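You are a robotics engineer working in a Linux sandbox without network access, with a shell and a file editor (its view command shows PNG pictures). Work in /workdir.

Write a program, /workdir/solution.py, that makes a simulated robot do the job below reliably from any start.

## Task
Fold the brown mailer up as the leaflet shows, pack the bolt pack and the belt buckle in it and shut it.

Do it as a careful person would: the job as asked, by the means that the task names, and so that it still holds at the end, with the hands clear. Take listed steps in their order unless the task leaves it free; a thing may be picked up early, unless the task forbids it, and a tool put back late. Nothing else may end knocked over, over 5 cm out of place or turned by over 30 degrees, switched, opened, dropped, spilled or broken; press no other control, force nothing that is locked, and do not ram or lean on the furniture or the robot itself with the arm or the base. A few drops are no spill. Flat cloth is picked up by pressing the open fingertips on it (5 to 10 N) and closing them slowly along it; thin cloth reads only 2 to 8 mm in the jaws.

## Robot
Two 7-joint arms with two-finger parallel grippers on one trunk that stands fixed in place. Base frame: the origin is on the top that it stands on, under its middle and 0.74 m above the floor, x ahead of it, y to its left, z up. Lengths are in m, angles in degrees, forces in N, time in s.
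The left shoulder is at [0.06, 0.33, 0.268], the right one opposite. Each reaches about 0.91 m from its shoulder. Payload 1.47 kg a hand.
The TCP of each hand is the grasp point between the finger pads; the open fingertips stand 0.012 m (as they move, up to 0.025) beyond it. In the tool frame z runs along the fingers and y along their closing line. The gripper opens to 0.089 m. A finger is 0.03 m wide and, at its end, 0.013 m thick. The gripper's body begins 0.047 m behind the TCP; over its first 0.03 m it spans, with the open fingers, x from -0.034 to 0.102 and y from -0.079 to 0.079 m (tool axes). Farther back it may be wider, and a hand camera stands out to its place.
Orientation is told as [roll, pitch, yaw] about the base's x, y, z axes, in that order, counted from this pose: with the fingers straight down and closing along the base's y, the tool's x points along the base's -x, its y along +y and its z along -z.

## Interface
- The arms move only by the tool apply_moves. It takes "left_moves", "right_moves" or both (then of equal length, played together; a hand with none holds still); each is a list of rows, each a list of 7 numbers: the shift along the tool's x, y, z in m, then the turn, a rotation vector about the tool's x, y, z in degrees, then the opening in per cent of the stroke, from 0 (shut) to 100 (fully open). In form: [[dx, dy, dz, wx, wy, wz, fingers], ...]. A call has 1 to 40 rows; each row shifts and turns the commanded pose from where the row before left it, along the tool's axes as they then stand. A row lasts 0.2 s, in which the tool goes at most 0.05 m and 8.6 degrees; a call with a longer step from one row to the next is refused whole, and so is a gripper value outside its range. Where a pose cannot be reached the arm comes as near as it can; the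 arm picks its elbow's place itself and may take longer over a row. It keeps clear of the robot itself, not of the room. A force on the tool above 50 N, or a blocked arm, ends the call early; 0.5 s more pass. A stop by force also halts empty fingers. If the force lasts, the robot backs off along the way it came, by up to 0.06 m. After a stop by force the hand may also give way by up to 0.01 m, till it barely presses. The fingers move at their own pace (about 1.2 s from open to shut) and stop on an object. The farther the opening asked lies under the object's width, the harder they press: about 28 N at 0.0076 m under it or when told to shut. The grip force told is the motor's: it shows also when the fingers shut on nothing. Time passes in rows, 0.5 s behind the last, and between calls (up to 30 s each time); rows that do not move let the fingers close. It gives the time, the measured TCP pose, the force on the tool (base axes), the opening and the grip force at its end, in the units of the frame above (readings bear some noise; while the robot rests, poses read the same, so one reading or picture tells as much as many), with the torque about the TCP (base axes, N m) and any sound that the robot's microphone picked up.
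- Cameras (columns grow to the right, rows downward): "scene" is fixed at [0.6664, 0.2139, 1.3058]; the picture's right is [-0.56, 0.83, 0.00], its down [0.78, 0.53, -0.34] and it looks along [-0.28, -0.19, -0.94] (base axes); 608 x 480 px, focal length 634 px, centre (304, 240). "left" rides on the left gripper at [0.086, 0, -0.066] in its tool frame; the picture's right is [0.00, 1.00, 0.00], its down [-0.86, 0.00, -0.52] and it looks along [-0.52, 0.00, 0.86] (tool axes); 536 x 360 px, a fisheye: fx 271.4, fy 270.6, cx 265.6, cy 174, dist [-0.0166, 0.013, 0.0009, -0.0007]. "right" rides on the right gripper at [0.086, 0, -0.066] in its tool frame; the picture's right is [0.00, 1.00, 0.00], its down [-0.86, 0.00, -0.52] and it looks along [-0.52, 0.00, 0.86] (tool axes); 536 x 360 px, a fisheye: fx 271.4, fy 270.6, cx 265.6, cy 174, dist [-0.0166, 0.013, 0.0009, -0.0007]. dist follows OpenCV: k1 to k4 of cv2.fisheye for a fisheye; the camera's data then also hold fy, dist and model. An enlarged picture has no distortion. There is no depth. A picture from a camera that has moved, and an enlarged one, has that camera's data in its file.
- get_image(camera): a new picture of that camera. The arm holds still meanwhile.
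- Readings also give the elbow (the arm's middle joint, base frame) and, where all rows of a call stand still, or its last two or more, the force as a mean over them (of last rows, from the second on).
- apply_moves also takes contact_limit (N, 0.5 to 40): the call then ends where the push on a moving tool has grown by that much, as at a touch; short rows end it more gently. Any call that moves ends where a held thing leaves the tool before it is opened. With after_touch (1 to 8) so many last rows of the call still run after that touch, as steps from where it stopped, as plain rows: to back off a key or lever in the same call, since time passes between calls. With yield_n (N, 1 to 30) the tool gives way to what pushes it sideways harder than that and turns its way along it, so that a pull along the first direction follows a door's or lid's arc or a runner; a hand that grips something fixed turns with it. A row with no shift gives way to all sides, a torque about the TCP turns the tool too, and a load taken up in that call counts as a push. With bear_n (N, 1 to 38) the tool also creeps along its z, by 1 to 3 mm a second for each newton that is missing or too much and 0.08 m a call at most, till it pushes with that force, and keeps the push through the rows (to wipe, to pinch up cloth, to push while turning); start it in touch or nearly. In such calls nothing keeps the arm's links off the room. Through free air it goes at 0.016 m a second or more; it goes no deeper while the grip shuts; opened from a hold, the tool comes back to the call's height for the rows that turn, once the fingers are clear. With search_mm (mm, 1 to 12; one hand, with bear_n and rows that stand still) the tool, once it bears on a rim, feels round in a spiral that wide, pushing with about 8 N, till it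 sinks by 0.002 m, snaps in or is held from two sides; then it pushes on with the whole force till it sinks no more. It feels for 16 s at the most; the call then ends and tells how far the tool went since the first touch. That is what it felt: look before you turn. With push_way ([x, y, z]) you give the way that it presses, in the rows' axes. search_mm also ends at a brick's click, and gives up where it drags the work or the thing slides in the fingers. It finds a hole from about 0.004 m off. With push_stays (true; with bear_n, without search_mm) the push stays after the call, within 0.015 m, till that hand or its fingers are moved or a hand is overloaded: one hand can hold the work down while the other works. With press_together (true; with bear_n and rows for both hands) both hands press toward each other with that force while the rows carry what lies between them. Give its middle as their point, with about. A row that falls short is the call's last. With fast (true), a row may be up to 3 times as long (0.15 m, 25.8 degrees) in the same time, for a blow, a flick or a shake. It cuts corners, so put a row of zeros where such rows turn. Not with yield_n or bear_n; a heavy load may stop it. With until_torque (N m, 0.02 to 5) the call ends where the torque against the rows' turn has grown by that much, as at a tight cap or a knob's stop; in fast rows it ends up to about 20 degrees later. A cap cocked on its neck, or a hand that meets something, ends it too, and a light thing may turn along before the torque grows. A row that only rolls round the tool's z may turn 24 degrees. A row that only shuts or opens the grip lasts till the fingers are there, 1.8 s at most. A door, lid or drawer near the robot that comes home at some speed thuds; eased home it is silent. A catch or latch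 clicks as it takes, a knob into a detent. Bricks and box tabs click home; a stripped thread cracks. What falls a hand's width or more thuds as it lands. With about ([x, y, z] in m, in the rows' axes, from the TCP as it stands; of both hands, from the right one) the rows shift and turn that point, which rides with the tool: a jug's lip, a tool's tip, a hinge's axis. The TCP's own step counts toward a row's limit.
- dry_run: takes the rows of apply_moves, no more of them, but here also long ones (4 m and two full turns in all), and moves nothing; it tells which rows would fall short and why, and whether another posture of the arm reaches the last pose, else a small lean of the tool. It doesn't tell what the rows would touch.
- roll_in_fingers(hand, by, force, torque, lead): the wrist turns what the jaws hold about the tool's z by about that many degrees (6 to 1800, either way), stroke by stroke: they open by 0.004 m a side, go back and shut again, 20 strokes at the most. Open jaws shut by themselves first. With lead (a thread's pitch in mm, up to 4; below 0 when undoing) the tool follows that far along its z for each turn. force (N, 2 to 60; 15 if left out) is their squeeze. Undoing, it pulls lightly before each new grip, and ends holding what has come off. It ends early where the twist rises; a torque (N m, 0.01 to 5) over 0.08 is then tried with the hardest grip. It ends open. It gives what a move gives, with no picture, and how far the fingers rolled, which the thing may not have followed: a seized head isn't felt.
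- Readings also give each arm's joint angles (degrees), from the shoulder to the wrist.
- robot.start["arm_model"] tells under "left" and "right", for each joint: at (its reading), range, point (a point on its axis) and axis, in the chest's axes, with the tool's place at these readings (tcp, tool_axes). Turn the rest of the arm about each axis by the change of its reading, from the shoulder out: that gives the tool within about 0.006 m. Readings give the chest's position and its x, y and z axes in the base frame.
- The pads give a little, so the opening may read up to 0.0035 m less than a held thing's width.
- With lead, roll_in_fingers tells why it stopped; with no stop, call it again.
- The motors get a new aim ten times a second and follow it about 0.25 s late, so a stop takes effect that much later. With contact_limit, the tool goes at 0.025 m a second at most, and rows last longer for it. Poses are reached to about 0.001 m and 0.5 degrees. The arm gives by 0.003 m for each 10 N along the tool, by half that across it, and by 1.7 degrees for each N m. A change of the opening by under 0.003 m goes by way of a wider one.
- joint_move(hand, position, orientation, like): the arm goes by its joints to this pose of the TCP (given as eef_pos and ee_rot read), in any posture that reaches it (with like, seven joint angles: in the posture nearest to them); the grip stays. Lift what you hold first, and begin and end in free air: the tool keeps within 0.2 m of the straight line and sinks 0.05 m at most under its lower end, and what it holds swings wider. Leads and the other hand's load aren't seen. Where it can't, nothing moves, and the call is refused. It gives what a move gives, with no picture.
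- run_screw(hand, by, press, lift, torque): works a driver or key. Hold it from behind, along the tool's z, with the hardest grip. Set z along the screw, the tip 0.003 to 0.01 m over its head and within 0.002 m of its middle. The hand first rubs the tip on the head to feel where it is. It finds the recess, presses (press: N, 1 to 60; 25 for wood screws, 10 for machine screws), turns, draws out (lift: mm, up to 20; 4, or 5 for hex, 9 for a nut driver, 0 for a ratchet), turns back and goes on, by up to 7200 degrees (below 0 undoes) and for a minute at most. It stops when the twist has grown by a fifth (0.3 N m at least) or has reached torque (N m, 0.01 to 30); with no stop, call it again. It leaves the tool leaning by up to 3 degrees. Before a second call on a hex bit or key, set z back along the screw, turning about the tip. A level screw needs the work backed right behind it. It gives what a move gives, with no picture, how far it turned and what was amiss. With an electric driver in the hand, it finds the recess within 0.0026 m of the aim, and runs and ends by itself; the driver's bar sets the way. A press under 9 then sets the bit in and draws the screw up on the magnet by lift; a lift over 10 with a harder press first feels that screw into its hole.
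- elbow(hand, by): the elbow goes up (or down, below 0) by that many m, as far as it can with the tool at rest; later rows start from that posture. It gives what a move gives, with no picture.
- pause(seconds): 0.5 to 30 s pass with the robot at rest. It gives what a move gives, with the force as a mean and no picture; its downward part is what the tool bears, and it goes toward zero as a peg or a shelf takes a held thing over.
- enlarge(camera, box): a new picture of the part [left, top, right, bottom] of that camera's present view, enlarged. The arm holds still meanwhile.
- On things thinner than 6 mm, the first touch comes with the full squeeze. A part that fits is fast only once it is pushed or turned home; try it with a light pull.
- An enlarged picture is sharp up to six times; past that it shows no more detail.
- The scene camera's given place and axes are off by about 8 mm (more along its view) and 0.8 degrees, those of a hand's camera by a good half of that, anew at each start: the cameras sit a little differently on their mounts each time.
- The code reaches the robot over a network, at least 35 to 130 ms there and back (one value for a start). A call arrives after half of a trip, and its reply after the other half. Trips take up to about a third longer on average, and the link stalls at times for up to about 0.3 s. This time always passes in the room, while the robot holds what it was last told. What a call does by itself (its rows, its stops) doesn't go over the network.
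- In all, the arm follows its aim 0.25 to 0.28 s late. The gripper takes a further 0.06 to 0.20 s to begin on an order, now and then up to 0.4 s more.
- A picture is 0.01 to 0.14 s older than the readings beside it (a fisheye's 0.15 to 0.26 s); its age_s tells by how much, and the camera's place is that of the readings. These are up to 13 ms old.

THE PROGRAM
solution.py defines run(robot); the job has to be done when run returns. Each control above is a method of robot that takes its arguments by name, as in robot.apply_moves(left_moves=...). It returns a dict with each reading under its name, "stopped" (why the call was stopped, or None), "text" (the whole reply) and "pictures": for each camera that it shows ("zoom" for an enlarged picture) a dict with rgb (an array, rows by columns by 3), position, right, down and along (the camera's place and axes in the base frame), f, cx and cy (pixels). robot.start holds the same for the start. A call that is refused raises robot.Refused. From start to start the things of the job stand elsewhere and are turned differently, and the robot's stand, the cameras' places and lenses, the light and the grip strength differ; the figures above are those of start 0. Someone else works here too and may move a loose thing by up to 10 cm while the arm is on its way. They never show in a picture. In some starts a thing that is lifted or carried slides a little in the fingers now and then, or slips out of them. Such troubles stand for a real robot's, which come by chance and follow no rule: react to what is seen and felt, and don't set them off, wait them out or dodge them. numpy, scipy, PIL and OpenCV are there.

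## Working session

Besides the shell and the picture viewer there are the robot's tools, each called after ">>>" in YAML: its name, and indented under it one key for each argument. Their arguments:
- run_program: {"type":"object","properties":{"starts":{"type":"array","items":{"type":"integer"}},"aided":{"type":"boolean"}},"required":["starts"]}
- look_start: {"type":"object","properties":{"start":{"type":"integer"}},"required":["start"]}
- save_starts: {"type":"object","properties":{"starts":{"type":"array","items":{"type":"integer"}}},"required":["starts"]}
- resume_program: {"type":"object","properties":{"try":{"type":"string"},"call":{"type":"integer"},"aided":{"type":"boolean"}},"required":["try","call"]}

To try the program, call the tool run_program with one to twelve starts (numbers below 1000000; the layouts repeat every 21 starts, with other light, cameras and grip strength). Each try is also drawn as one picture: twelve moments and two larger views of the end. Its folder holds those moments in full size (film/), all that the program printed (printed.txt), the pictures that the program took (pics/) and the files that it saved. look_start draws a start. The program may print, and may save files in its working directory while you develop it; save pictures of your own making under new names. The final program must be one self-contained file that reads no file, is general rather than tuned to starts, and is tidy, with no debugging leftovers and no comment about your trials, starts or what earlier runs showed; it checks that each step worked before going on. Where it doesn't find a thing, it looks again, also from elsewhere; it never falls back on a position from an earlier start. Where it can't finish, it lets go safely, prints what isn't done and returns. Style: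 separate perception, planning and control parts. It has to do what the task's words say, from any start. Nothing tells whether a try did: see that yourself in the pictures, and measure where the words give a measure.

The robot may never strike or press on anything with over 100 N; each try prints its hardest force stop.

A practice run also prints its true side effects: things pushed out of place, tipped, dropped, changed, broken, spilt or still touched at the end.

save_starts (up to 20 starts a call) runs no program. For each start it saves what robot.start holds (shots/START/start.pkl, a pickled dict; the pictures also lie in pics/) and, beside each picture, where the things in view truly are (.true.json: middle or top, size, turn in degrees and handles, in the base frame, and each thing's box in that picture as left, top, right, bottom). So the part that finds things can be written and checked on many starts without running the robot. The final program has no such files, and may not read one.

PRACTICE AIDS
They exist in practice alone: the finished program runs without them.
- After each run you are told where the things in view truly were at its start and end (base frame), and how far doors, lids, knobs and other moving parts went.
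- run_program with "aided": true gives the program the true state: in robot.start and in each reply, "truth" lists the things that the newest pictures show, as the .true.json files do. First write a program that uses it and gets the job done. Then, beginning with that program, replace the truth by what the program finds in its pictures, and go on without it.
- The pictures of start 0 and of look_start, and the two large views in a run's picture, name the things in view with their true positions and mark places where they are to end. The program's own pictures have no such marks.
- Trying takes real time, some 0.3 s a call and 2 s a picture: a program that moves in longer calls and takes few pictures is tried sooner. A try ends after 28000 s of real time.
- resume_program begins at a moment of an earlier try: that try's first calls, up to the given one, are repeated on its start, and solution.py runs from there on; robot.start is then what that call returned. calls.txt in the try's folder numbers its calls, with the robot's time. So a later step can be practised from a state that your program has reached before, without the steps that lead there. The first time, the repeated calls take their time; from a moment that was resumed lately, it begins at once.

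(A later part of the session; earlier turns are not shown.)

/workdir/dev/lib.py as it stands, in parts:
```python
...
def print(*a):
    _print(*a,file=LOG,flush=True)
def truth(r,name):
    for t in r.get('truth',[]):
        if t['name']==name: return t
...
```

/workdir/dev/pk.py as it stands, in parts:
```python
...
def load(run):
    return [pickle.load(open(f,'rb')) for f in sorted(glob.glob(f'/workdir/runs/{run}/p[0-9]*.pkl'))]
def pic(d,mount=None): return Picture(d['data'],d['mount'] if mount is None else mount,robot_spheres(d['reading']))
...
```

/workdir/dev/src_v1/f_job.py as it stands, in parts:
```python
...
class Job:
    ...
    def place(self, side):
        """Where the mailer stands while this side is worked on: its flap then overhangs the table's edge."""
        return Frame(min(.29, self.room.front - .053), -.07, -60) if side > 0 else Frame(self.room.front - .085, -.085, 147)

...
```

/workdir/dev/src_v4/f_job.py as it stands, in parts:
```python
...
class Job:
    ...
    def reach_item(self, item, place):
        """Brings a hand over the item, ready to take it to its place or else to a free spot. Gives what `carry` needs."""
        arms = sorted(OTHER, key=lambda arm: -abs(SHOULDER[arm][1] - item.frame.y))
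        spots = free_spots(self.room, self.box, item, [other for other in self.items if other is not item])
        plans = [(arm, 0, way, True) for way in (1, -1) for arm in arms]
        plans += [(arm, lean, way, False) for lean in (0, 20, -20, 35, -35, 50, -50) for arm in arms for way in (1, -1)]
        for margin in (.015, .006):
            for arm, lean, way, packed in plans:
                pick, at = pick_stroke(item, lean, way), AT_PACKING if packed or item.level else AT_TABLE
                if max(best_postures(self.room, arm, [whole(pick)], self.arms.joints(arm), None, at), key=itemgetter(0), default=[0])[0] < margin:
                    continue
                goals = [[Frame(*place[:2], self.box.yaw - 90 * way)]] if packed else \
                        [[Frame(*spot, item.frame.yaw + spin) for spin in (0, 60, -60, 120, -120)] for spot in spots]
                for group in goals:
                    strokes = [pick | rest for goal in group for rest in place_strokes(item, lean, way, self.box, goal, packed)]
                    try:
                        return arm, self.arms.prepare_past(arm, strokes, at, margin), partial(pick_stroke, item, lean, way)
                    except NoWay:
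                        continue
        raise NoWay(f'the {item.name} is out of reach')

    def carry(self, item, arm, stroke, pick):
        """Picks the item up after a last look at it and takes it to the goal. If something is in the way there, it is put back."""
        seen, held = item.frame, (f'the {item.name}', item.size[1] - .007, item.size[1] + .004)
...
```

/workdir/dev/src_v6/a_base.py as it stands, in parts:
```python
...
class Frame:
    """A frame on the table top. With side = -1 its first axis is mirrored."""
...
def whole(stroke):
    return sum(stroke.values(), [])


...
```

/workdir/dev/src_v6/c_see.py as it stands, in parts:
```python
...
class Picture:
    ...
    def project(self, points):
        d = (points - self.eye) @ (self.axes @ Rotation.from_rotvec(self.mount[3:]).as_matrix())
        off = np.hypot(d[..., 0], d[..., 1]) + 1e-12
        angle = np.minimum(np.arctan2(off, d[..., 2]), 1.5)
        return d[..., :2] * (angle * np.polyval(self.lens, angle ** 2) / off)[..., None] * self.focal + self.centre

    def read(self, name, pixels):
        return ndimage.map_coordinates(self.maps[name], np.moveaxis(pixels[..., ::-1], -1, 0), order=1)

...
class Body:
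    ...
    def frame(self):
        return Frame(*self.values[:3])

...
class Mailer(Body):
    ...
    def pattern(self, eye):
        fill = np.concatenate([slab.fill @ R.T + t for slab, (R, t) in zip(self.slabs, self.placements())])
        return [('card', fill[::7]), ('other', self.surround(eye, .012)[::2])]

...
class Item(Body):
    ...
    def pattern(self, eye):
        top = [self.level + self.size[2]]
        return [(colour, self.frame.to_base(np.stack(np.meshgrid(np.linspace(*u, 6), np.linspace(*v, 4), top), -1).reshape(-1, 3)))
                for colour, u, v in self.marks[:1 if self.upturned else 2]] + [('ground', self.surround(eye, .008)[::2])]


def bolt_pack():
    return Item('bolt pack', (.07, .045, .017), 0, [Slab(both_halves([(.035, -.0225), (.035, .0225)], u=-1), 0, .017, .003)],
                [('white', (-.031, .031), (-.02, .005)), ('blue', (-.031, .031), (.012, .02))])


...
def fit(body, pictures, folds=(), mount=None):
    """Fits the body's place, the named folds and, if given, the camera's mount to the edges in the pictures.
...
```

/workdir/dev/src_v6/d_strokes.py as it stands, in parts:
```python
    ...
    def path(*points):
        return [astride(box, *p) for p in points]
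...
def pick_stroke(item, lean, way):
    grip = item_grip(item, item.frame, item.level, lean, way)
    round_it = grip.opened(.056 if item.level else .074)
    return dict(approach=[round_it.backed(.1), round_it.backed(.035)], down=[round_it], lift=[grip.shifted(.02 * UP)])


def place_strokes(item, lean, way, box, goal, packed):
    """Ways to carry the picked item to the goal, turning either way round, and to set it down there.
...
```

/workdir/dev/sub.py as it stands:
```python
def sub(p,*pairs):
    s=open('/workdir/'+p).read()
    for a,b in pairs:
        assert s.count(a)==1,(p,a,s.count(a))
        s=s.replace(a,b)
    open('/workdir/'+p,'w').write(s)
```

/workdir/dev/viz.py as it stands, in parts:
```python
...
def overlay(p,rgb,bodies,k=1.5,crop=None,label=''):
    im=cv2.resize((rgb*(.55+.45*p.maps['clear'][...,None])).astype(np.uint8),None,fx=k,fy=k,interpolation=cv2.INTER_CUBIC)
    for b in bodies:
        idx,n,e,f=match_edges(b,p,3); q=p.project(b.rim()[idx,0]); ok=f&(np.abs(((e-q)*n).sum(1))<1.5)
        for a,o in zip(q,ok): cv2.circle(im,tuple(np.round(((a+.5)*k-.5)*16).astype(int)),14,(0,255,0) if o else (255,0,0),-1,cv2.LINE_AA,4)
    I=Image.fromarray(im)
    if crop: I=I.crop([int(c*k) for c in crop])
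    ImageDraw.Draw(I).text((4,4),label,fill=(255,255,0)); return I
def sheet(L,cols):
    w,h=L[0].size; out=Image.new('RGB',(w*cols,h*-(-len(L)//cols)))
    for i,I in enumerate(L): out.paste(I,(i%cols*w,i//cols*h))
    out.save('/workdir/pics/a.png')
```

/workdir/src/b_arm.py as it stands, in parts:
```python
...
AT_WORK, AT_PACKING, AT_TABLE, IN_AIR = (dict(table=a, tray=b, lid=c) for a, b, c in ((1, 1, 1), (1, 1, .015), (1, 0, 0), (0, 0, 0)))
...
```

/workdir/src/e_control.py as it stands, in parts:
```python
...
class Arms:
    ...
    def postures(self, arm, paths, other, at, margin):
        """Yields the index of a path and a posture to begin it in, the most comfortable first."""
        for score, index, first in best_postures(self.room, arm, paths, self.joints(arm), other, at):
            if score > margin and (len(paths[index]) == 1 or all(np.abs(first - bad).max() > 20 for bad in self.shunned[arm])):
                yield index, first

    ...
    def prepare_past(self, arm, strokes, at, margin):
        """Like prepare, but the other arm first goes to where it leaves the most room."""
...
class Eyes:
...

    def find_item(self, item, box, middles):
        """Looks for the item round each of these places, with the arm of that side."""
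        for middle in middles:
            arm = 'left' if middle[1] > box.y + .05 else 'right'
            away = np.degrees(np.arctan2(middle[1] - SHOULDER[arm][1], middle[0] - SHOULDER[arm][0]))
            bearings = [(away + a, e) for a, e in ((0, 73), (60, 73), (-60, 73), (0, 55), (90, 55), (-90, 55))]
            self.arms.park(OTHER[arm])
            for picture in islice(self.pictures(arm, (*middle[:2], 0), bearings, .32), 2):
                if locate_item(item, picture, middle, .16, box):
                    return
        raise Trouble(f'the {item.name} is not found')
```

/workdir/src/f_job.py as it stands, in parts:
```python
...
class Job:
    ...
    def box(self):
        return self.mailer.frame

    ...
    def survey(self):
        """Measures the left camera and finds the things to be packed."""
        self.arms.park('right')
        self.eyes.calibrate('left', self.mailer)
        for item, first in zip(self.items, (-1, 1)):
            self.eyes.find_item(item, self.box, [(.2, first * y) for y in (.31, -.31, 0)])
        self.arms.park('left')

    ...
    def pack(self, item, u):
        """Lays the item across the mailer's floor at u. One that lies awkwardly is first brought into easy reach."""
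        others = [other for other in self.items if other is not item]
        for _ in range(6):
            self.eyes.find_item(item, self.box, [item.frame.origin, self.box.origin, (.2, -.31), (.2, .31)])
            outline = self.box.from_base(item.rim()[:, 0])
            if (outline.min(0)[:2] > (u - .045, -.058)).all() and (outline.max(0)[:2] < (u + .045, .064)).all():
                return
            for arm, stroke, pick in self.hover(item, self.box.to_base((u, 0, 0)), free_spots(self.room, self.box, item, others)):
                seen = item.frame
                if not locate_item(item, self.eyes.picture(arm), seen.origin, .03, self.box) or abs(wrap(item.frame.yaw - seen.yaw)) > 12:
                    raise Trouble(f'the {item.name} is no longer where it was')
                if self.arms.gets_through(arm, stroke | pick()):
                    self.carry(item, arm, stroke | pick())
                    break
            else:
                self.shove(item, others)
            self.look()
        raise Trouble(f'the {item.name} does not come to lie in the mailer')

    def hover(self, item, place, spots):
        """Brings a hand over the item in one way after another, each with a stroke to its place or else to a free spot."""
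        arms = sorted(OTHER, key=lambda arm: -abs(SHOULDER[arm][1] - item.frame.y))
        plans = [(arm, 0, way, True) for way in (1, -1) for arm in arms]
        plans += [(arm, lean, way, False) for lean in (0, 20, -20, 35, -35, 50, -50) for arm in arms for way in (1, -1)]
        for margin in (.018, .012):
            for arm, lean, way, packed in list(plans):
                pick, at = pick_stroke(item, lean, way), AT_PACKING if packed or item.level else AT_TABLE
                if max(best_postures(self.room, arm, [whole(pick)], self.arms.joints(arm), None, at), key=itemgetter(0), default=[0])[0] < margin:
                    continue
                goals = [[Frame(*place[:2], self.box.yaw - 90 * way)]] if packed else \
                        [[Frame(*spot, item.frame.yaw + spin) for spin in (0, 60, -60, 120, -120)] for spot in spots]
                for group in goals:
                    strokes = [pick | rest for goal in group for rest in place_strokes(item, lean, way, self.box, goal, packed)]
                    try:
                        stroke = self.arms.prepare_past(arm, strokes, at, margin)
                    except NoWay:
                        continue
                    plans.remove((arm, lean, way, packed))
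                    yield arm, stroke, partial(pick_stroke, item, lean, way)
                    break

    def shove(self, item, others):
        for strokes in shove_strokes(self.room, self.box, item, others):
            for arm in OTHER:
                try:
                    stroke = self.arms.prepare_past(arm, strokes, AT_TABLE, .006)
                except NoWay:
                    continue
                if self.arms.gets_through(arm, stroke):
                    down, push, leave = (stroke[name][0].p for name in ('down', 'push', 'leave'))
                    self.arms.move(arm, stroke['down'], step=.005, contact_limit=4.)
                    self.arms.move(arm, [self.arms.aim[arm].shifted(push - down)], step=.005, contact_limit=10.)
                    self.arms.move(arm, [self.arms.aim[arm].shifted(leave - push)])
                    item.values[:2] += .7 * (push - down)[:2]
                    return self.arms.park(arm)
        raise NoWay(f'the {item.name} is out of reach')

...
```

```bash
cd /workdir; cat src/c_see.py; cat dev/pk.py dev/viz.py | cut -c1-220
```

```text
# ====================================================================== perception: pictures

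class Picture:
    """A picture of a hand camera, read as maps of colours: 1 for yes, -1 for no, 0 where the robot hides the view.

    `mount` is the camera's own error (shift and turn in its axes), which all its pictures share."""

    def __init__(self, data, mount, robot_spheres):
        self.place, self.mount = np.array(data['position'], float), mount
        self.axes = Rotation.from_matrix(np.array([data['right'], data['down'], data['along']]).T).as_matrix()
        self.focal, self.centre = np.array([data['f'], data['fy']]), np.array([data['cx'], data['cy']])
        self.lens = [*data['dist'][::-1], 1]
        smooth = cv2.GaussianBlur(data['rgb'].astype(np.float32), (0, 0), .8) + 8
        self.maps = {'clear': self.unhidden(smooth, *robot_spheres)}
        # Colours are told relative to the light blue table, which takes out the camera's cast and exposure.
        colour = np.log(np.dstack([smooth[..., [0, 2]] / smooth[..., 1:2], smooth.mean(2)]))
        table = np.stack(np.meshgrid(np.arange(.02, .31, .004), np.arange(-.5, .39, .004), [0.]), -1).reshape(-1, 3)
        pixels = self.project(table)
        column, row = pixels[self.read('clear', pixels) > .99].astype(int).T
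        if len(row) < 500:
            raise NoWay('the table is not in view')
        coolness = colour[row, column] @ (-1, 1, 0)
        bluish = colour[row, column][coolness > np.percentile(coolness, 92) - .1]
        reddish, blue, light = (colour - np.median(bluish, 0)).transpose(2, 0, 1)
        warmth = (reddish - blue) / 2
        is_table = np.minimum((.08 - np.hypot(reddish, blue) / 1.41) / .04, (light + .85) / .2)
        is_card = np.minimum((.1 - np.abs(warmth - .395)) / .03, (light + 1.9) / .2)
        maps = dict(table=is_table, card=is_card, ground=np.maximum(is_table, is_card), red=(reddish - .65) / .1,
                    blue=(blue - .02) / .03, dark=np.min([-is_table, -light / .2, (.28 - warmth) / .03], 0),
                    white=np.minimum((.08 - np.abs(warmth - .14)) / .03, (light + .7) / .2))
        self.maps.update({name: np.clip(value, -1, 1) * self.maps['clear'] for name, value in maps.items()})
        self.maps.update(warmth=np.clip(warmth, 0, .42) / .2, thing=-self.maps['ground'], other=-self.maps['card'])

    def unhidden(self, image, centres, radii):
        rows, columns = image.shape[:2]
        off = (np.dstack(np.meshgrid(np.arange(1.5, columns, 4), np.arange(1.5, rows, 4))) - self.centre) / self.focal
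        angle = np.linalg.norm(off, axis=2, keepdims=True)
        rays = np.dstack([off * np.sinc(angle / np.pi), np.cos(angle)]) @ self.axes.T
        reach = np.linalg.norm(centres - self.place, axis=1)
        far = reach > radii + .025
        hidden = (rays @ (centres - self.place)[far].T > np.sqrt(reach[far] ** 2 - radii[far] ** 2)).any(2)
        clear = cv2.resize((~hidden).astype(np.uint8), (columns, rows), interpolation=cv2.INTER_NEAREST)
        return cv2.erode(clear * (angle.repeat(4, 0).repeat(4, 1)[:rows, :columns, 0] < 1.08), np.ones((5, 5)),
                         borderValue=0).astype(np.float32)

    @property
    def eye(self):
        return self.place + self.axes @ self.mount[:3]

    def project(self, points):
        d = (points - self.eye) @ (self.axes @ Rotation.from_rotvec(self.mount[3:]).as_matrix())
        off = np.hypot(d[..., 0], d[..., 1]) + 1e-12
        angle = np.minimum(np.arctan2(off, d[..., 2]), 1.5)
        return d[..., :2] * (angle * np.polyval(self.lens, angle ** 2) / off)[..., None] * self.focal + self.centre

    def read(self, name, pixels):
        return ndimage.map_coordinates(self.maps[name], np.moveaxis(pixels[..., ::-1], -1, 0), order=1)

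    def at(self, name, points):
        return self.read(name, self.project(points))


# ====================================================================== perception: shapes

class Slab:
    """A convex prism with sample points: `fill` and `outline` on its middle plane, `rim` (point, tangent, outward) on its edges."""

    def __init__(self, outline, low, high, pitch):
        corners = np.array(outline, float)
        corners = corners[cv2.convexHull(corners.astype(np.float32), returnPoints=False)[:, 0]]
        self.bounds = np.r_[corners.min(0), low], np.r_[corners.max(0), high]
        self.normals, self.offsets, rim = [UP, -UP], [high, -low], []
        for a, b in zip(corners, np.roll(corners, -1, 0)):
            along = unit(np.r_[b - a, 0])
            out, n = np.cross(along, UP), int(np.linalg.norm(b - a) / pitch + .7)
            self.normals.append(out)
            self.offsets.append(out[:2] @ a)
            rim += [(np.r_[a + (b - a) * (i + .5) / n, z], along, out + up * UP)
                    for i in range(n) for z, up in ((low, -1), (high, 1))]
            rim += [(np.r_[p, z], UP, out + way * along) for p, way in ((a, -1), (b, 1))
                    for z in np.arange(low + pitch, high - pitch / 2, 2 * pitch)]
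        self.normals, self.offsets, self.rim = np.array(self.normals), np.array(self.offsets), np.array(rim)
        grid = np.stack(np.meshgrid(*(np.arange(a + pitch / 2, b, 1.6 * pitch) for a, b in zip(corners.min(0), corners.max(0))),
                                    [(low + high) / 2]), -1).reshape(-1, 3)
        self.fill = grid[(grid @ self.normals.T < self.offsets).all(1)]
        ring = np.c_[corners, np.full(len(corners), (low + high) / 2)]
        self.outline = np.linspace(ring, np.roll(ring, -1, 0), 5, endpoint=False, axis=1).reshape(-1, 3)

    def crossed(self, eye, points):
        """Which lines of sight pass through the slab."""
        with np.errstate(divide='ignore', invalid='ignore'):
            rate = (points - eye) @ self.normals.T
            depth = (self.offsets - self.normals @ eye) / rate
        return np.where(rate < 0, depth, 0).max(1) < np.where(rate >= 0, depth, np.inf).min(1)


class Body:
    """Slabs that are placed by `values`: x, y, yaw and whatever else moves."""

    @property
    def frame(self):
        return Frame(*self.values[:3])

    def put(self, frame):
        self.values[:3] = frame.x, frame.y, frame.yaw

    def rim(self):
        return np.concatenate([slab.rim @ R.T + np.outer((1, 0, 0), t) for slab, (R, t) in zip(self.slabs, self.placements())])

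    def covers(self, eye, points, but=()):
        return np.any([slab.crossed((eye - t) @ R, (points - t) @ R)
                       for i, (slab, (R, t)) in enumerate(zip(self.slabs, self.placements())) if i not in but], 0)

    def surround(self, eye, gap):
        """Points just outside of the body's silhouette."""
        rim = self.rim()[::3]
        points = rim[:, 0] + gap * rim[:, 2]
        return points[~self.covers(eye, points) & ~self.covers(eye, rim[:, 0] + .0003 * rim[:, 2])]


class Mailer(Body):
    name, contrast, inside, outside = 'mailer', 'warmth', 'card', 'other'
    slabs = [Slab(panel[3], -CARD / 2, CARD / 2, .006) for panel in PANELS.values()]
    keys = list(PANELS)

    def __init__(self):
        self.values, self.fixed = np.zeros(3 + len(PANELS)), set()

    def fix(self, angles):
        """Notes folds that are locked at these angles."""
        self.fixed |= set(angles)
        for key, angle in angles.items():
            self[key] = angle

    def slot(self, key):
        return 3 + self.keys.index(key)

    def __getitem__(self, key):
        return float(self.values[self.slot(key)])

    def __setitem__(self, key, angle):
        self.values[self.slot(key)] = angle

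    def placements(self):
        placed = {None: (self.frame.axes, self.frame.origin + CARD / 2 * UP)}
        creases = np.array([(*panel[2], 0) for panel in PANELS.values()]) * np.radians(self.values[3:, None])
        for (key, (parent, point, _, _)), fold in zip(PANELS.items(), Rotation.from_rotvec(creases).as_matrix()):
            (R, t), point = placed[parent], np.array([*point, 0])
            placed[key] = R @ fold, t + R @ (point - fold @ point)
        return list(placed.values())[1:]

    def pattern(self, eye):
        fill = np.concatenate([slab.fill @ R.T + t for slab, (R, t) in zip(self.slabs, self.placements())])
        return [('card', fill[::7]), ('other', self.surround(eye, .012)[::2])]

    def branch(self, key):
        """The indices of a panel and of all that hang on it."""
        return [self.keys.index(key)] + [i for child, panel in PANELS.items() if panel[0] == key for i in self.branch(child)]


class Item(Body):
    """A thing to be packed. It is gripped across its width at `grip` along its length; its second mark is on its top alone."""
    contrast, inside, outside = 'thing', 'thing', 'ground'

    def __init__(self, name, size, grip, slabs, marks):
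        self.name, self.size, self.grip, self.slabs, self.marks = name, size, grip, slabs, marks
        self.values, self.level, self.upturned = np.zeros(3), 0., False

    def placements(self):
        return [(self.frame.axes, self.frame.origin + self.level * UP)] * len(self.slabs)

    def pattern(self, eye):
        top = [self.level + self.size[2]]
        return [(colour, self.frame.to_base(np.stack(np.meshgrid(np.linspace(*u, 6), np.linspace(*v, 4), top), -1).reshape(-1, 3)))
                for colour, u, v in self.marks[:1 if self.upturned else 2]] + [('ground', self.surround(eye, .008)[::2])]


def bolt_pack():
    return Item('bolt pack', (.07, .045, .017), 0, [Slab(both_halves([(.035, -.0225), (.035, .0225)], u=-1), 0, .017, .003)],
                [('white', (-.031, .031), (-.02, .005)), ('blue', (-.031, .031), (.012, .02))])


def belt_buckle():
    body = both_halves([(-.011, .014), (.011, .022), (.045, .0225), (.0505, .0175)], v=-1)
    tongue = both_halves([(-.0502, .004), (-.047, .0095), (-.04, .0125), (-.011, .0125)], v=-1)
    return Item('belt buckle', (.098, .046, .022), .025, [Slab(body, .001, .02, .003), Slab(tongue, .009, .012, .003)],
                [('dark', (-.004, .026), (-.013, .013)), ('red', (.035, .045), (-.014, .014))])


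# ====================================================================== perception: finding and fitting

def search(body, pictures, xs, ys, yaws):
    """Puts the body where its pattern of colours suits the pictures best, and tells how well: 1 at the most."""
    body.values[:2] = np.mean(xs), np.mean(ys)
    places = np.stack(np.meshgrid(xs, ys, [0.]), -1).reshape(-1, 1, 3)
    best = (-np.inf,)
    for yaw in yaws:
        body.values[2] = yaw
        score = np.mean([picture.at(colour, points - body.frame.origin + places).mean(1)
                         for picture in pictures for colour, points in body.pattern(picture.eye)], 0)
        best = max(best, (score.max(), *places[score.argmax(), 0, :2], yaw))
    body.values[:3] = best[1:]
    return best[0]


def overlap(mailer, picture):
    """How many pixels of card the mailer's silhouette covers, less those that are something else."""
    outlines = [slab.outline @ R.T + t for slab, (R, t) in zip(mailer.slabs, mailer.placements())]
    pixels = np.round(picture.project(np.concatenate(outlines))).astype(np.int32)
    covered = np.zeros(picture.maps['card'].shape, np.uint8)
    for polygon in np.split(pixels, np.cumsum([len(outline) for outline in outlines[:-1]])):
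        cv2.fillPoly(covered, [polygon], 1)
    return picture.maps['card'][covered > 0].sum()


def swing_to_fit(mailer, picture, expected):
    """Turns the folds to where the silhouette suits the picture best. Each stays at its expected angle unless the gain is clear."""
    slots, usual = [mailer.slot(key) for key in expected], np.array(list(expected.values()))
    sizes = np.array([min(100, sum(len(mailer.slabs[i].fill) for i in mailer.branch(key))) for key in expected])
    choices = [[a for a in around(angle, 144, 9) if (-75 if key == 'lid' else -9) < a < 140] for key, angle in expected.items()]

    def merit(angles):
        mailer.values[slots] = angles
        return overlap(mailer, picture) - sizes @ np.interp(np.abs(angles - usual), (0, 18, 140), (0, 3, 5))
    mailer.values[slots] = max(product(*choices), key=merit)


def match_edges(body, picture, reach):
    """For the rim points on the silhouette: their indices, their normals, the nearest edges in the picture, and which have one."""
    point, along, out = body.rim().transpose(1, 0, 2)
    index = np.flatnonzero(~body.covers(picture.eye, point + .0002 * out) & (picture.at('clear', point) > .99))
    aside = np.cross(along[index], point[index] - picture.eye)
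    aside *= np.sign((aside * out[index]).sum(1, keepdims=True)) / np.linalg.norm(aside, axis=1, keepdims=True)
    wide = ~body.covers(picture.eye, point[index] + .006 * aside)
    index, aside = index[wide], aside[wide]
    here = picture.project(point[index])
    normal = (picture.project(point[index] + .001 * along[index]) - here) @ [[0, 1], [-1, 0]]
    normal *= np.sign(((picture.project(point[index] + .001 * aside) - here) * normal).sum(1, keepdims=True))
    normal /= np.linalg.norm(normal, axis=1, keepdims=True) + 1e-12
    steps = np.arange(-reach, reach + .1, .5)

    def profile(name, shift):
        return picture.read(name, here[:, None] + (steps + shift)[:, None] * normal[:, None])
    drop = profile(body.contrast, -1.5) - profile(body.contrast, 1.5)
    drop *= (profile(body.inside, -3) > 0) & (profile(body.outside, 3) > 0)
    peak = (drop / (1 + (steps / reach) ** 2)).argmax(1)
    weight = np.clip(drop - .6 * drop[np.arange(len(peak)), peak, None], 0, None) * (np.abs(steps - steps[peak, None]) < 2.6)
    offset = weight @ steps / (weight.sum(1) + 1e-9)
    return index, normal, here + offset[:, None] * normal, drop.max(1) > .2


def fit(body, pictures, folds=(), mount=None):
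    """Fits the body's place, the named folds and, if given, the camera's mount to the edges in the pictures.

    Tells which share of the silhouette is borne out in the worst picture; 0 if the place stays uncertain."""
    unknowns = [(body.values, i, spread) for i, spread in enumerate((.02, .02, 10))]
    unknowns += [(body.values, body.slot(key), 4) for key in folds]
    unknowns += [(mount, i, .003 if i < 3 else .005) for i in range(6) if mount is not None]
    moved = np.zeros(len(unknowns))

    def misses():
        points = body.rim()[:, 0]
        return [((edge - picture.project(points[index])) * normal).sum(1) + 99 * ~found
                for picture, (index, normal, edge, found) in zip(pictures, matches)]
    for reach in (16, 12, 8, 5, 4, 3, 3):
        matches = [match_edges(body, picture, reach) for picture in pictures]
        miss, slopes = np.concatenate(misses()), []
        for values, i, spread in unknowns:
            values[i] += spread / 100
            slopes.append(100 * (miss - np.concatenate(misses())))
            values[i] -= spread / 100
        J, step = np.array(slopes).T, np.zeros(len(unknowns))
        for _ in range(6):
            weight = (miss < 50) / (1 + ((miss - J @ step) / (reach / 4)) ** 2) ** 2
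            firmness = J.T * weight @ J + np.eye(len(unknowns))
            step = np.linalg.solve(firmness, J.T * weight @ miss - moved)
        moved += step
        for (values, i, spread), change in zip(unknowns, step):
            values[i] += spread * change
    if (np.sqrt(np.diag(np.linalg.inv(firmness))[:3]) > (.05, .05, .12)).any():
        return 0.
    return min((np.abs(miss) < 1.5).sum() / max(len(miss), 50) for miss in misses())


def around(middle, span, step):
    return middle + np.linspace(-span, span, 2 * round(span / step) + 1)


def locate_mailer(mailer, picture, folds):
    """Finds the mailer near where it is expected, with the named folds at any angle. Tells whether it has."""
    before, angles = mailer.values.copy(), {key: mailer[key] for key in folds}
    loose = [key for key in PANELS if key in folds or mailer[key] and key not in mailer.fixed]
    for span in (0, .13):
        if span:
            search(mailer, [picture], around(before[0], span, .013), around(before[1], span, .013), around(before[2], 48, 6))
        fit(mailer, [picture], loose)
        for _ in range(2):
            swing_to_fit(mailer, picture, angles)
            share = fit(mailer, [picture], loose)
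        if share > .6:
            return True
        mailer.values[:] = before
    return False


def locate_item(item, picture, middle, span, box):
    """Finds the item within `span` of `middle`, on the table or in the box. Tells whether it has."""
    expected = item.values.copy()
    for item.upturned in (False, True):
        score = search(item, [picture], around(middle[0], span, .007), around(middle[1], span, .007), range(0, 360, 12))
        item.level = CARD * bool((np.abs(box.from_base(item.frame.origin)[:2]) < (.09, HALF_DEPTH)).all())
        if score > (.75 if item.upturned else .45) and fit(item, [picture]) > (.65 if item.upturned else .45):
            return True
    item.values[:] = expected
    return False


def table_edge(pictures, axis, others):
    """Where the table ends along the base's x or y, from lines of samples at `others` on the other axis."""
    steps = np.arange(.2, .7, .001)
    points = np.zeros((len(steps), len(others), 3))
    points[..., axis], points[..., 1 - axis] = steps[:, None], others
    drops = np.zeros(len(steps))
    for picture in pictures:
        if picture.eye[axis] < .3:
            table, clear = picture.at('table', points), picture.at('clear', points) > .99
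            drops[6:-6] += ((table[:-12] - table[12:]) * (clear[:-12] & clear[12:])).sum(1)
    if drops.max() < .2 * len(others):
        raise Trouble("the table's edge is not found")
    near = np.abs(steps - steps[drops.argmax()]) < .012
    return float(np.average(steps[near], weights=np.clip(drops[near] - drops.max() / 2, 0, None)))
exec(open('/workdir/dev/off.py').read()); exec(open('/workdir/dev/viz.py').read())
def load(run):
    return [pickle.load(open(f,'rb')) for f in sorted(glob.glob(f'/workdir/runs/{run}/p[0-9]*.pkl'))]
def pic(d,mount=None): return Picture(d['data'],d['mount'] if mount is None else mount,robot_spheres(d['reading']))
def fine_pose(things):
    """Mailer pose from the pivots and centres that ride with the floor (flat panels only)."""
    K={'front wall':((0,-.0565),(0,-.0879)),'back wall':((0,.0565),(0,.0879))}
    for s,n in((1,'right'),(-1,'left')): K.update({n+' outer wall':((s*.0933,0),(s*.1248,0)),n+' wall top':(None,(s*.1596,0)),n+' inner wall':(None,(s*.1945,0))})
    A=[];B=[]
    for t in things:
        n=t['name'].replace('brown mailer ','')
        if t['name']=='brown mailer': A.append((0,0)); B.append(t['centre'][:2])
        if n in K:
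            if K[n][0]: A.append(K[n][0]); B.append(t['pivot'][:2])
            if abs(t['now'])<2 and t['centre'][2]<.004: A.append(K[n][1]); B.append(t['centre'][:2])
    if len(A)<3: return np.full(3,np.nan)
    A=np.array(A)@[1,1j]; B=np.array(B)@[1,1j]; z=((B-B.mean())*(A-A.mean()).conj()).sum(); z/=abs(z); c=B.mean()-z*A.mean()
    return np.array([c.real,c.imag,np.degrees(np.angle(z))])
def err(v,T): e=v[:3]-T; return np.array([*(e[:2]*1000),wrap(e[2])]).round(2)
from PIL import Image,ImageDraw
def overlay(p,rgb,bodies,k=1.5,crop=None,label=''):
    im=cv2.resize((rgb*(.55+.45*p.maps['clear'][...,None])).astype(np.uint8),None,fx=k,fy=k,interpolation=cv2.INTER_CUBIC)
    for b in bodies:
        idx,n,e,f=match_edges(b,p,3); q=p.project(b.rim()[idx,0]); ok=f&(np.abs(((e-q)*n).sum(1))<1.5)
        for a,o in zip(q,ok): cv2.circle(im,tuple(np.round(((a+.5)*k-.5)*16).astype(int)),14,(0,255,0) if o else (255,0,0),-1,cv2.LINE_AA,4)
    I=Image.fromarray(im)
    if crop: I=I.crop([int(c*k) for c in crop])
    ImageDraw.Draw(I).text((4,4),label,fill=(255,255,0)); return I
def sheet(L,cols):
    w,h=L[0].size; out=Image.new('RGB',(w*cols,h*-(-len(L)//cols)))
    for i,I in enumerate(L): out.paste(I,(i%cols*w,i//cols*h))
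    out.save('/workdir/pics/a.png')
```

```bash
cd /workdir; python - <<'E'
import sys; sys.path.insert(0,'dev')
from sub import sub
s=open('src/f_job.py').read()
a=s.index("        for margin in (.018, .012):"); b=s.index("    def shove(")
s=s[:a]+'''        for arm, lean, way, packed in plans:
            pick, at = pick_stroke(item, lean, way), AT_PACKING if packed or item.level else AT_TABLE
            if not any(self.arms.postures(arm, [whole(pick)], None, at, .014)):
                continue
            goals = [[Frame(*place[:2], self.box.yaw - 90 * way)]] if packed else \\
                    [[Frame(*spot, item.frame.yaw + spin) for spin in (0, 60, -60, 120, -120)] for spot in spots]
            for group in goals:
                strokes = [pick | rest for goal in group for rest in place_strokes(item, lean, way, self.box, goal, packed)]
                try:
                    stroke = self.arms.prepare_past(arm, strokes, at, .014)
                except NoWay:
                    continue
                yield arm, stroke, partial(pick_stroke, item, lean, way)
                break

'''+s[b:]
open('src/f_job.py','w').write(s)
E
grep -n "SEEN\|fit \|TROUBLE" runs/055_start62/log.txt | cut -c1-170 | head -24
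cat > dev/t83.py <<'E'
exec(open('/workdir/dev/pk.py').read())
D=load('055_start62'); L=[]
for k,d in enumerate(D):
    if 'find_item' not in d['who']: continue
    t=truth(d,'bolt pack')
    if not t: print(k+1,'not in view'); continue
    p=pic(d); it=bolt_pack(); it.values[:]=*t['centre'][:2],t['yaw']; c=p.project(it.frame.origin)
    print(k+1,d['arm'],t['centre'],t['yaw'],t['tilt'],c.round(),[round(float(p.at(n,x).mean()),2) for n,x in it.pattern(p.eye)])
    if len(L)<4: L.append(overlay(p,d['data']['rgb'],[it],k=1.2,label=str(k+1)))
sheet(L,2)
E
export OMP_NUM_THREADS=1 OPENBLAS_NUM_THREADS=1; python dev/t83.py
```

```text
7:   fit p05 mailer 0.85 [-3.  -2.4  6.4 -1.2 -2.2 -2.2]
8: SEEN p05 [  0.2616   0.0628 102.9741] err [ 0.6 -1.2 -0. ]  
15:   fit p09 mailer 0.85 [  3.7   1.9  -3.6   1.9 -10.4  -8.1]
16: SEEN p09 [  0.2608   0.0616 102.7894] err [-0.2 -2.4 -0.2]  
26: SEEN p15 bolt pack [0. 0. 0.] 0.0 err [-115.  174.   70.] the bolt pack is not found
27:TROUBLE Trouble('the bolt pack is not found')
34:   fit p19 mailer 0.85 [  3.8   1.6  -3.7   1.2 -10.  -10.2]
35: SEEN p19 [  0.2608   0.0618 102.8993] err [-0.2 -2.2 -0.1]  
45: SEEN p25 bolt pack [0. 0. 0.] 0.0 err [-115.  174.   70.] the bolt pack is not found
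46:TROUBLE Trouble('the bolt pack is not found')
53:   fit p29 mailer 0.85 [  3.6   1.9  -3.6   1.8  -8.8 -10.7]
54: SEEN p29 [  0.2607   0.0617 102.9582] err [-0.3 -2.3 -0. ]  
64: SEEN p35 bolt pack [0. 0. 0.] 0.0 err [-115.  174.   70.] the bolt pack is not found
65:TROUBLE Trouble('the bolt pack is not found')
72:   fit p39 mailer 0.85 [  3.2   1.8  -3.6   1.9  -8.9 -10.3]
73: SEEN p39 [  0.2607   0.0618 102.9443] err [-0.3 -2.2 -0.1]  
83: SEEN p45 bolt pack [0. 0. 0.] 0.0 err [-115.  174.   70.] the bolt pack is not found
84:TROUBLE Trouble('the bolt pack is not found')
10 right [0.115, -0.174, 0.009] -70.0 0 [220.  -3.] [0.38, 0.17, 0.41]
11 right [0.115, -0.174, 0.009] -70.0 0 [351.  -2.] [0.17, 0.42, 0.47]
12 left [0.115, -0.174, 0.009] -70.0 0 [ 276. -159.] [0.0, 0.0, 0.0]
13 left [0.115, -0.174, 0.009] -70.0 0 [ 81. 225.] [0.82, 0.27, 0.74]
14 right [0.115, -0.174, 0.009] -70.0 0 [260. 232.] [0.0, 0.0, 0.07]
15 right [0.115, -0.174, 0.009] -70.0 0 [144. 172.] [0.96, 0.46, 0.73]
20 right [0.115, -0.174, 0.009] -70.0 0 [219.  -2.] [0.38, 0.19, 0.47]
21 right [0.115, -0.174, 0.009] -70.0 0 [351.  -2.] [0.16, 0.46, 0.47]
22 left [0.115, -0.174, 0.009] -70.0 0 [ 277. -158.] [0.0, 0.0, 0.0]
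23 left [0.115, -0.174, 0.009] -70.0 0 [ 81. 224.] [0.9, 0.24, 0.75]
24 right [0.115, -0.174, 0.009] -70.0 0 [260. 232.] [0.0, 0.0, 0.07]
25 right [0.115, -0.174, 0.009] -70.0 0 [145. 173.] [0.96, 0.35, 0.73]
30 right [0.115, -0.174, 0.009] -70.0 0 [220.  -3.] [0.38, 0.18, 0.44]
31 right [0.115, -0.174, 0.009] -70.0 0 [352.  -2.] [0.17, 0.48, 0.47]
32 left [0.115, -0.174, 0.009] -70.0 0 [ 278. -159.] [0.0, 0.0, 0.0]
33 left [0.115, -0.174, 0.009] -70.0 0 [ 80. 222.] [0.94, 0.62, 0.76]
34 right [0.115, -0.174, 0.009] -70.0 0 [260. 232.] [0.0, 0.0, 0.07]
35 right [0.115, -0.174, 0.009] -70.0 0 [144. 173.] [0.96, 0.48, 0.73]
40 right [0.115, -0.174, 0.009] -70.0 0 [219.  -3.] [0.38, 0.18, 0.42]
41 right [0.115, -0.174, 0.009] -70.0 0 [352.   0.] [0.21, 0.47, 0.47]
42 left [0.115, -0.174, 0.009] -70.0 0 [ 277. -157.] [0.0, 0.0, 0.0]
43 left [0.115, -0.174, 0.009] -70.0 0 [ 81. 223.] [0.93, 0.56, 0.77]
44 right [0.115, -0.174, 0.009] -70.0 0 [261. 232.] [0.0, 0.0, 0.07]
45 right [0.115, -0.174, 0.009] -70.0 0 [144. 173.] [0.96, 0.34, 0.73]
```

View /workdir/pics/a.png

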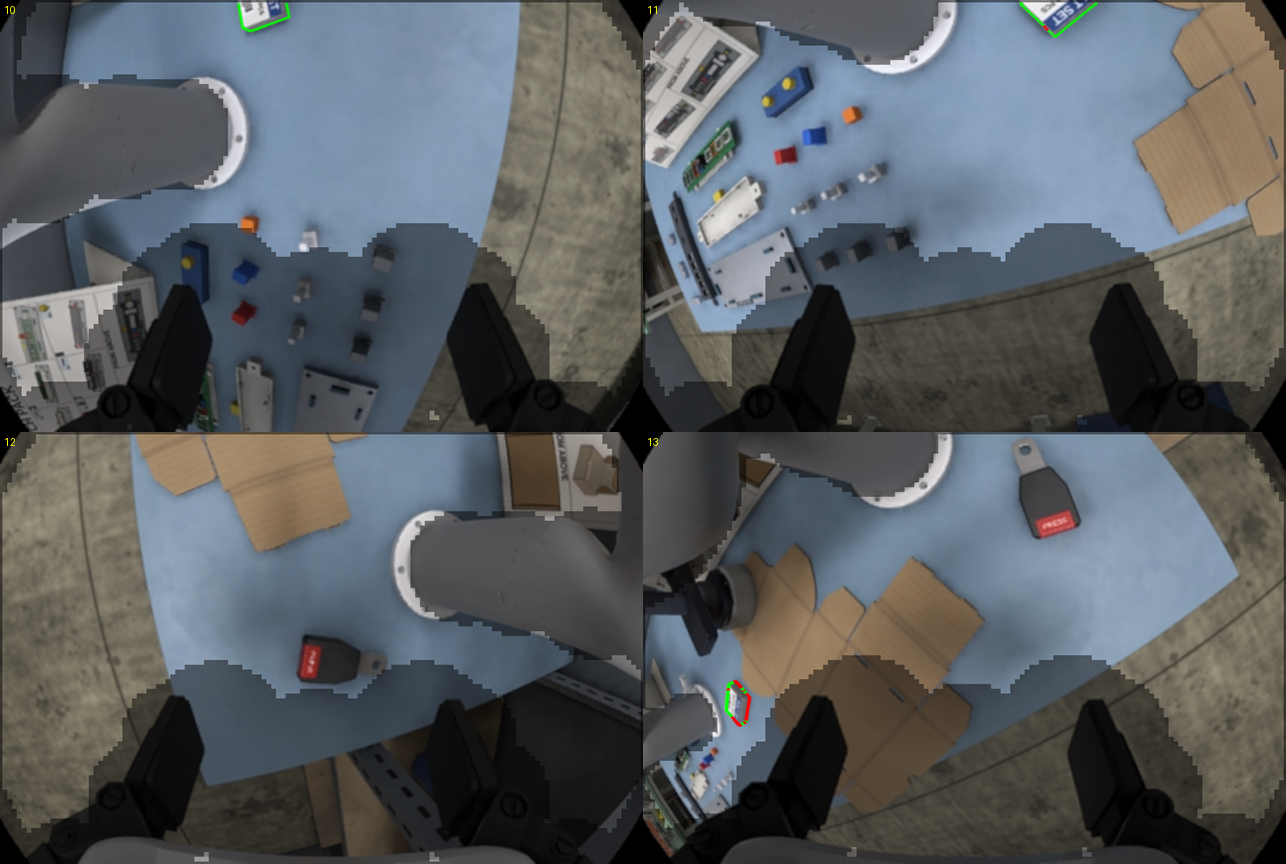

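```bash
cd /workdir; python - <<'E'
import sys; sys.path.insert(0,'dev')
from sub import sub
sub('src/e_control.py',
('''    def find_item(self, item, box, middles):
        """Looks for the item round each of these places, with the arm of that side."""
        for middle in middles:
''','''    def find_item(self, item, box, *likely):
        """Looks for the item round the likely places and then all along the table, each time with the arm of that side."""
        along_table = sorted(((.2, y) for y in (-.4, -.17, -.04, .09, .2, .38)), key=lambda place: abs(place[1] - likely[0][1]))
        for middle in (*likely, *along_table):
'''))
sub('src/f_job.py',
("""        for item, first in zip(self.items, (-1, 1)):
            self.eyes.find_item(item, self.box, [(.2, first * y) for y in (.31, -.31, 0)])
""","""        for item, y in zip(self.items, (-.28, .3)):
            self.eyes.find_item(item, self.box, (.2, y))
"""),
("self.eyes.find_item(item, self.box, [item.frame.origin, self.box.origin, (.2, -.31), (.2, .31)])","self.eyes.find_item(item, self.box, item.frame.origin, self.box.origin)"))
sub('src/c_see.py',
("""    for item.upturned in (False, True):
        score =""","""    for upturned, least_score, least_share in ((False, .45, .45), (True, .75, .65)):
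        item.upturned = upturned
        score ="""),
("if score > (.75 if item.upturned else .45) and fit(item, [picture]) > (.65 if item.upturned else .45):","if score > least_score and fit(item, [picture]) > least_share:"))
E
sed -n '/STEP 6/,/STEP 7/p' runs/055_start45/log.txt | cut -c1-150; sed -n '/^def side_wall_stroke/,/^def /p' src/d_strokes.py; for f in runs/055_*/log.txt; do grep SEEN $f | tail -1 | grep -o "fw=.*" | sed 's/=[-0-9]*\//=/g'; done
```

```text
STEP 6 locking the first side wall t344 
  t352 r _predicting<go_to  F[-1  0  1] w0.0000 M0.266,-0.065,-61 bw=82 
  t352 r prepare roll_wall<f [-32  15  15 128  29  76 118]
  t356 r _predicting<roll_wall  F[ 1 -1  0] w0.0000 M0.265,-0.065,-61 row=4 rwt=2 
  t361 r _predicting<roll_wall  F[ 1 -2  5] w0.0280 M0.265,-0.064,-61 rbe=91 riw=10 row=90 rwt=48 
  t363 r _predicting<roll_wall  F[-2 -4 21] w0.0193 M0.266,-0.064,-60 riw=23 rwt=72 
  t369 r _predicting<roll_wall  F[ 0 -1  1] w0.0287 M0.265,-0.064,-61 riw=13 row=87 rwt=65 
  t373 r _predicting<roll_wall  F[-1  0  2] w0.0343 M0.266,-0.065,-61 riw=62 row=89 rwt=91 
   DEV [-13. -14.  29. 159.  56.  52. 124.] [-10. -19.  63. 167.  49.  16. 158.] [ -4. -16.  55. 168.  40.  14. 164.] J4max 167
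  t376 r _predicting<roll_wall  F[ 2 -2 -6] w0.0097 M0.266,-0.066,-61 tilt1 riw=110 rwt=70 
  t378 r _predicting<roll_wall  F[-5 -4 18] w0.0097 M0.266,-0.064,-61 riw=106 rwt=74 
  t380 r _predicting<roll_wall  F[1 0 0] w0.0295 M0.265,-0.064,-61 riw=103 rwt=76 
    heard: click, click
  t383 r _predicting<roll_wall  F[-8 -2 26] w0.0000 M0.266,-0.064,-61 riw=92 rwt=88 
  t384 r _predicting<roll_wall  F[0 0 0] w0.0000 M0.265,-0.064,-61  
  t388 r _predicting<roll_wall  F[-8 -2 24] w0.0000 M0.266,-0.064,-60 rwt=89 
  t389 r _predicting<roll_wall  F[1 0 0] w0.0000 M0.265,-0.064,-61  
  t396 r prepare pictures<find_mailer [ 68 -86 -67 153 -29  72 -60]
   fit p23 mailer 0.90 
   fit p23 mailer 0.90 
   fit p23 mailer 0.90 
 SEEN p23 [  0.2652  -0.0628 -60.5076] err [0.2 1.2 0.5] fw=90/90 bw=85/84 l=-2/1 rfe=90/90 rbe=90/? row=90/? rwt=90/88 riw=90/91 lbe=0/-9 
STEP 7 laying the lid back t397 
def side_wall_stroke(box, bent):
    """Scoops the side flap up, rolls it over the ears, and squeezes and draws its tabs into the floor's slots.

    A flap that is bent already is taken from above. The fingertip slides only under a light load, or it would curl."""
    def scoop(angle, pitch, width=0., reach=.112):
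        u, _, z = np.array([.0933, 0, CARD / 2]) + reach * bearing(0, angle) + .01 * bearing(0, angle - 90)
        return astride(box, u, z, pitch, width)

    def path(*points):
        return [astride(box, *p) for p in points]
    if bent:
        start = dict(approach=path((.14, .15, 50, .085), (.085, .078, 50, .085)),
                     lift=path((.036, .09, 50, .085), *np.linspace((.036, .09, 50, .085), (.077, .074, 60, .028), 12)))
    else:
        start = dict(approach=path((.26, .08, 42, 0), (.25, -.025, 42, 0), (.207, -.025, 42, 0)),
                     lift=[scoop(a, 42) for a in range(0, 61, 10)] + [scoop(75, 45, .034, .1), scoop(90, 55, .034, .082)]
                     + path((.092, .079, 62), (.083, .073, 65, .028)))
    return dict(**start, crease=path((.079, .066, 65, .022), (.081, .06, 65, .018)),
                ease=path((.081, .069, 62, .022), (.077, .073, 56, .028)),
                roll=path((.072, .071, 55, .034), (.068, .067, 55, .04), (.065, .058, 58, .04), (.063, .046, 68, .038),
                          (.063, .032, 85), (.064, .022)),
                squeeze=path((.072, .022, 90, .025), (.078, .024, 90, .019)) + [wall_grip(box, .029, .009), wall_grip(box, .033, .002)],
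                draw=[wall_grip(box, .018, .002)],
                release=[wall_grip(box, .022, .002), wall_grip(box, .022, .03), wall_grip(box, .085, .03)],
                press=path((.086, .085, 90, 0), (.086, .07, 90, 0), (.086, .055, 90, 0)),
                leave=path((.086, .1, 90, 0)))


def turn_stroke(box, frames):
fw=87 bw=88 l=88 tf=90 rfe=90 rbe=90 row=90 rwt=91 riw=89 rlw=103 lfe=? lbe=? low=? lwt=92 liw=? llw=103 
fw=87 bw=86 l=92 tf=87 rfe=90 rbe=90 row=90 rwt=91 riw=88 rlw=103 lfe=? lbe=? low=? lwt=92 liw=? llw=103 
fw=87 bw=85 l=93 tf=86 rfe=90 rbe=90 row=90 rwt=86 riw=93 rlw=103 lfe=? lbe=? low=? lwt=92 liw=? llw=103 
fw=88 bw=86 l=91 tf=87 rfe=90 rbe=90 row=90 rwt=92 riw=88 rlw=103 lfe=? lbe=? low=? lwt=92 liw=? llw=103 
fw=87 bw=87 l=92 tf=87 rfe=90 rbe=90 row=90 rwt=91 riw=88 rlw=103 lfe=? lbe=? low=? lwt=92 liw=? llw=103 
fw=87 bw=87 l=91 tf=88 rfe=90 rbe=90 row=90 rwt=92 riw=88 rlw=103 lfe=? lbe=? low=? lwt=92 liw=? llw=103 
fw=86 bw=86 l=91 tf=87 rfe=90 rbe=90 row=90 rwt=92 riw=87 rlw=103 lfe=? lbe=? low=? lwt=92 liw=? llw=103 
fw=87 bw=86 l=91 tf=87 rfe=90 rbe=90 row=90 rwt=91 riw=88 rlw=103 lfe=? lbe=? low=? lwt=92 liw=? llw=103 
fw=88 bw=87 l=91 tf=88 rfe=90 rbe=90 row=90 rwt=92 riw=87 rlw=103 lfe=? lbe=? low=? lwt=92 liw=? llw=103 
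fw=87 bw=86 l=92 tf=87 rfe=90 rbe=90 row=90 rwt=90 riw=89 rlw=103 lfe=? lbe=? low=? lwt=92 liw=? llw=103 
fw=86 bw=86 l=91 tf=87 rfe=90 rbe=90 row=90 rwt=91 riw=88 rlw=103 lfe=? lbe=? low=? lwt=92 liw=? llw=103 
```

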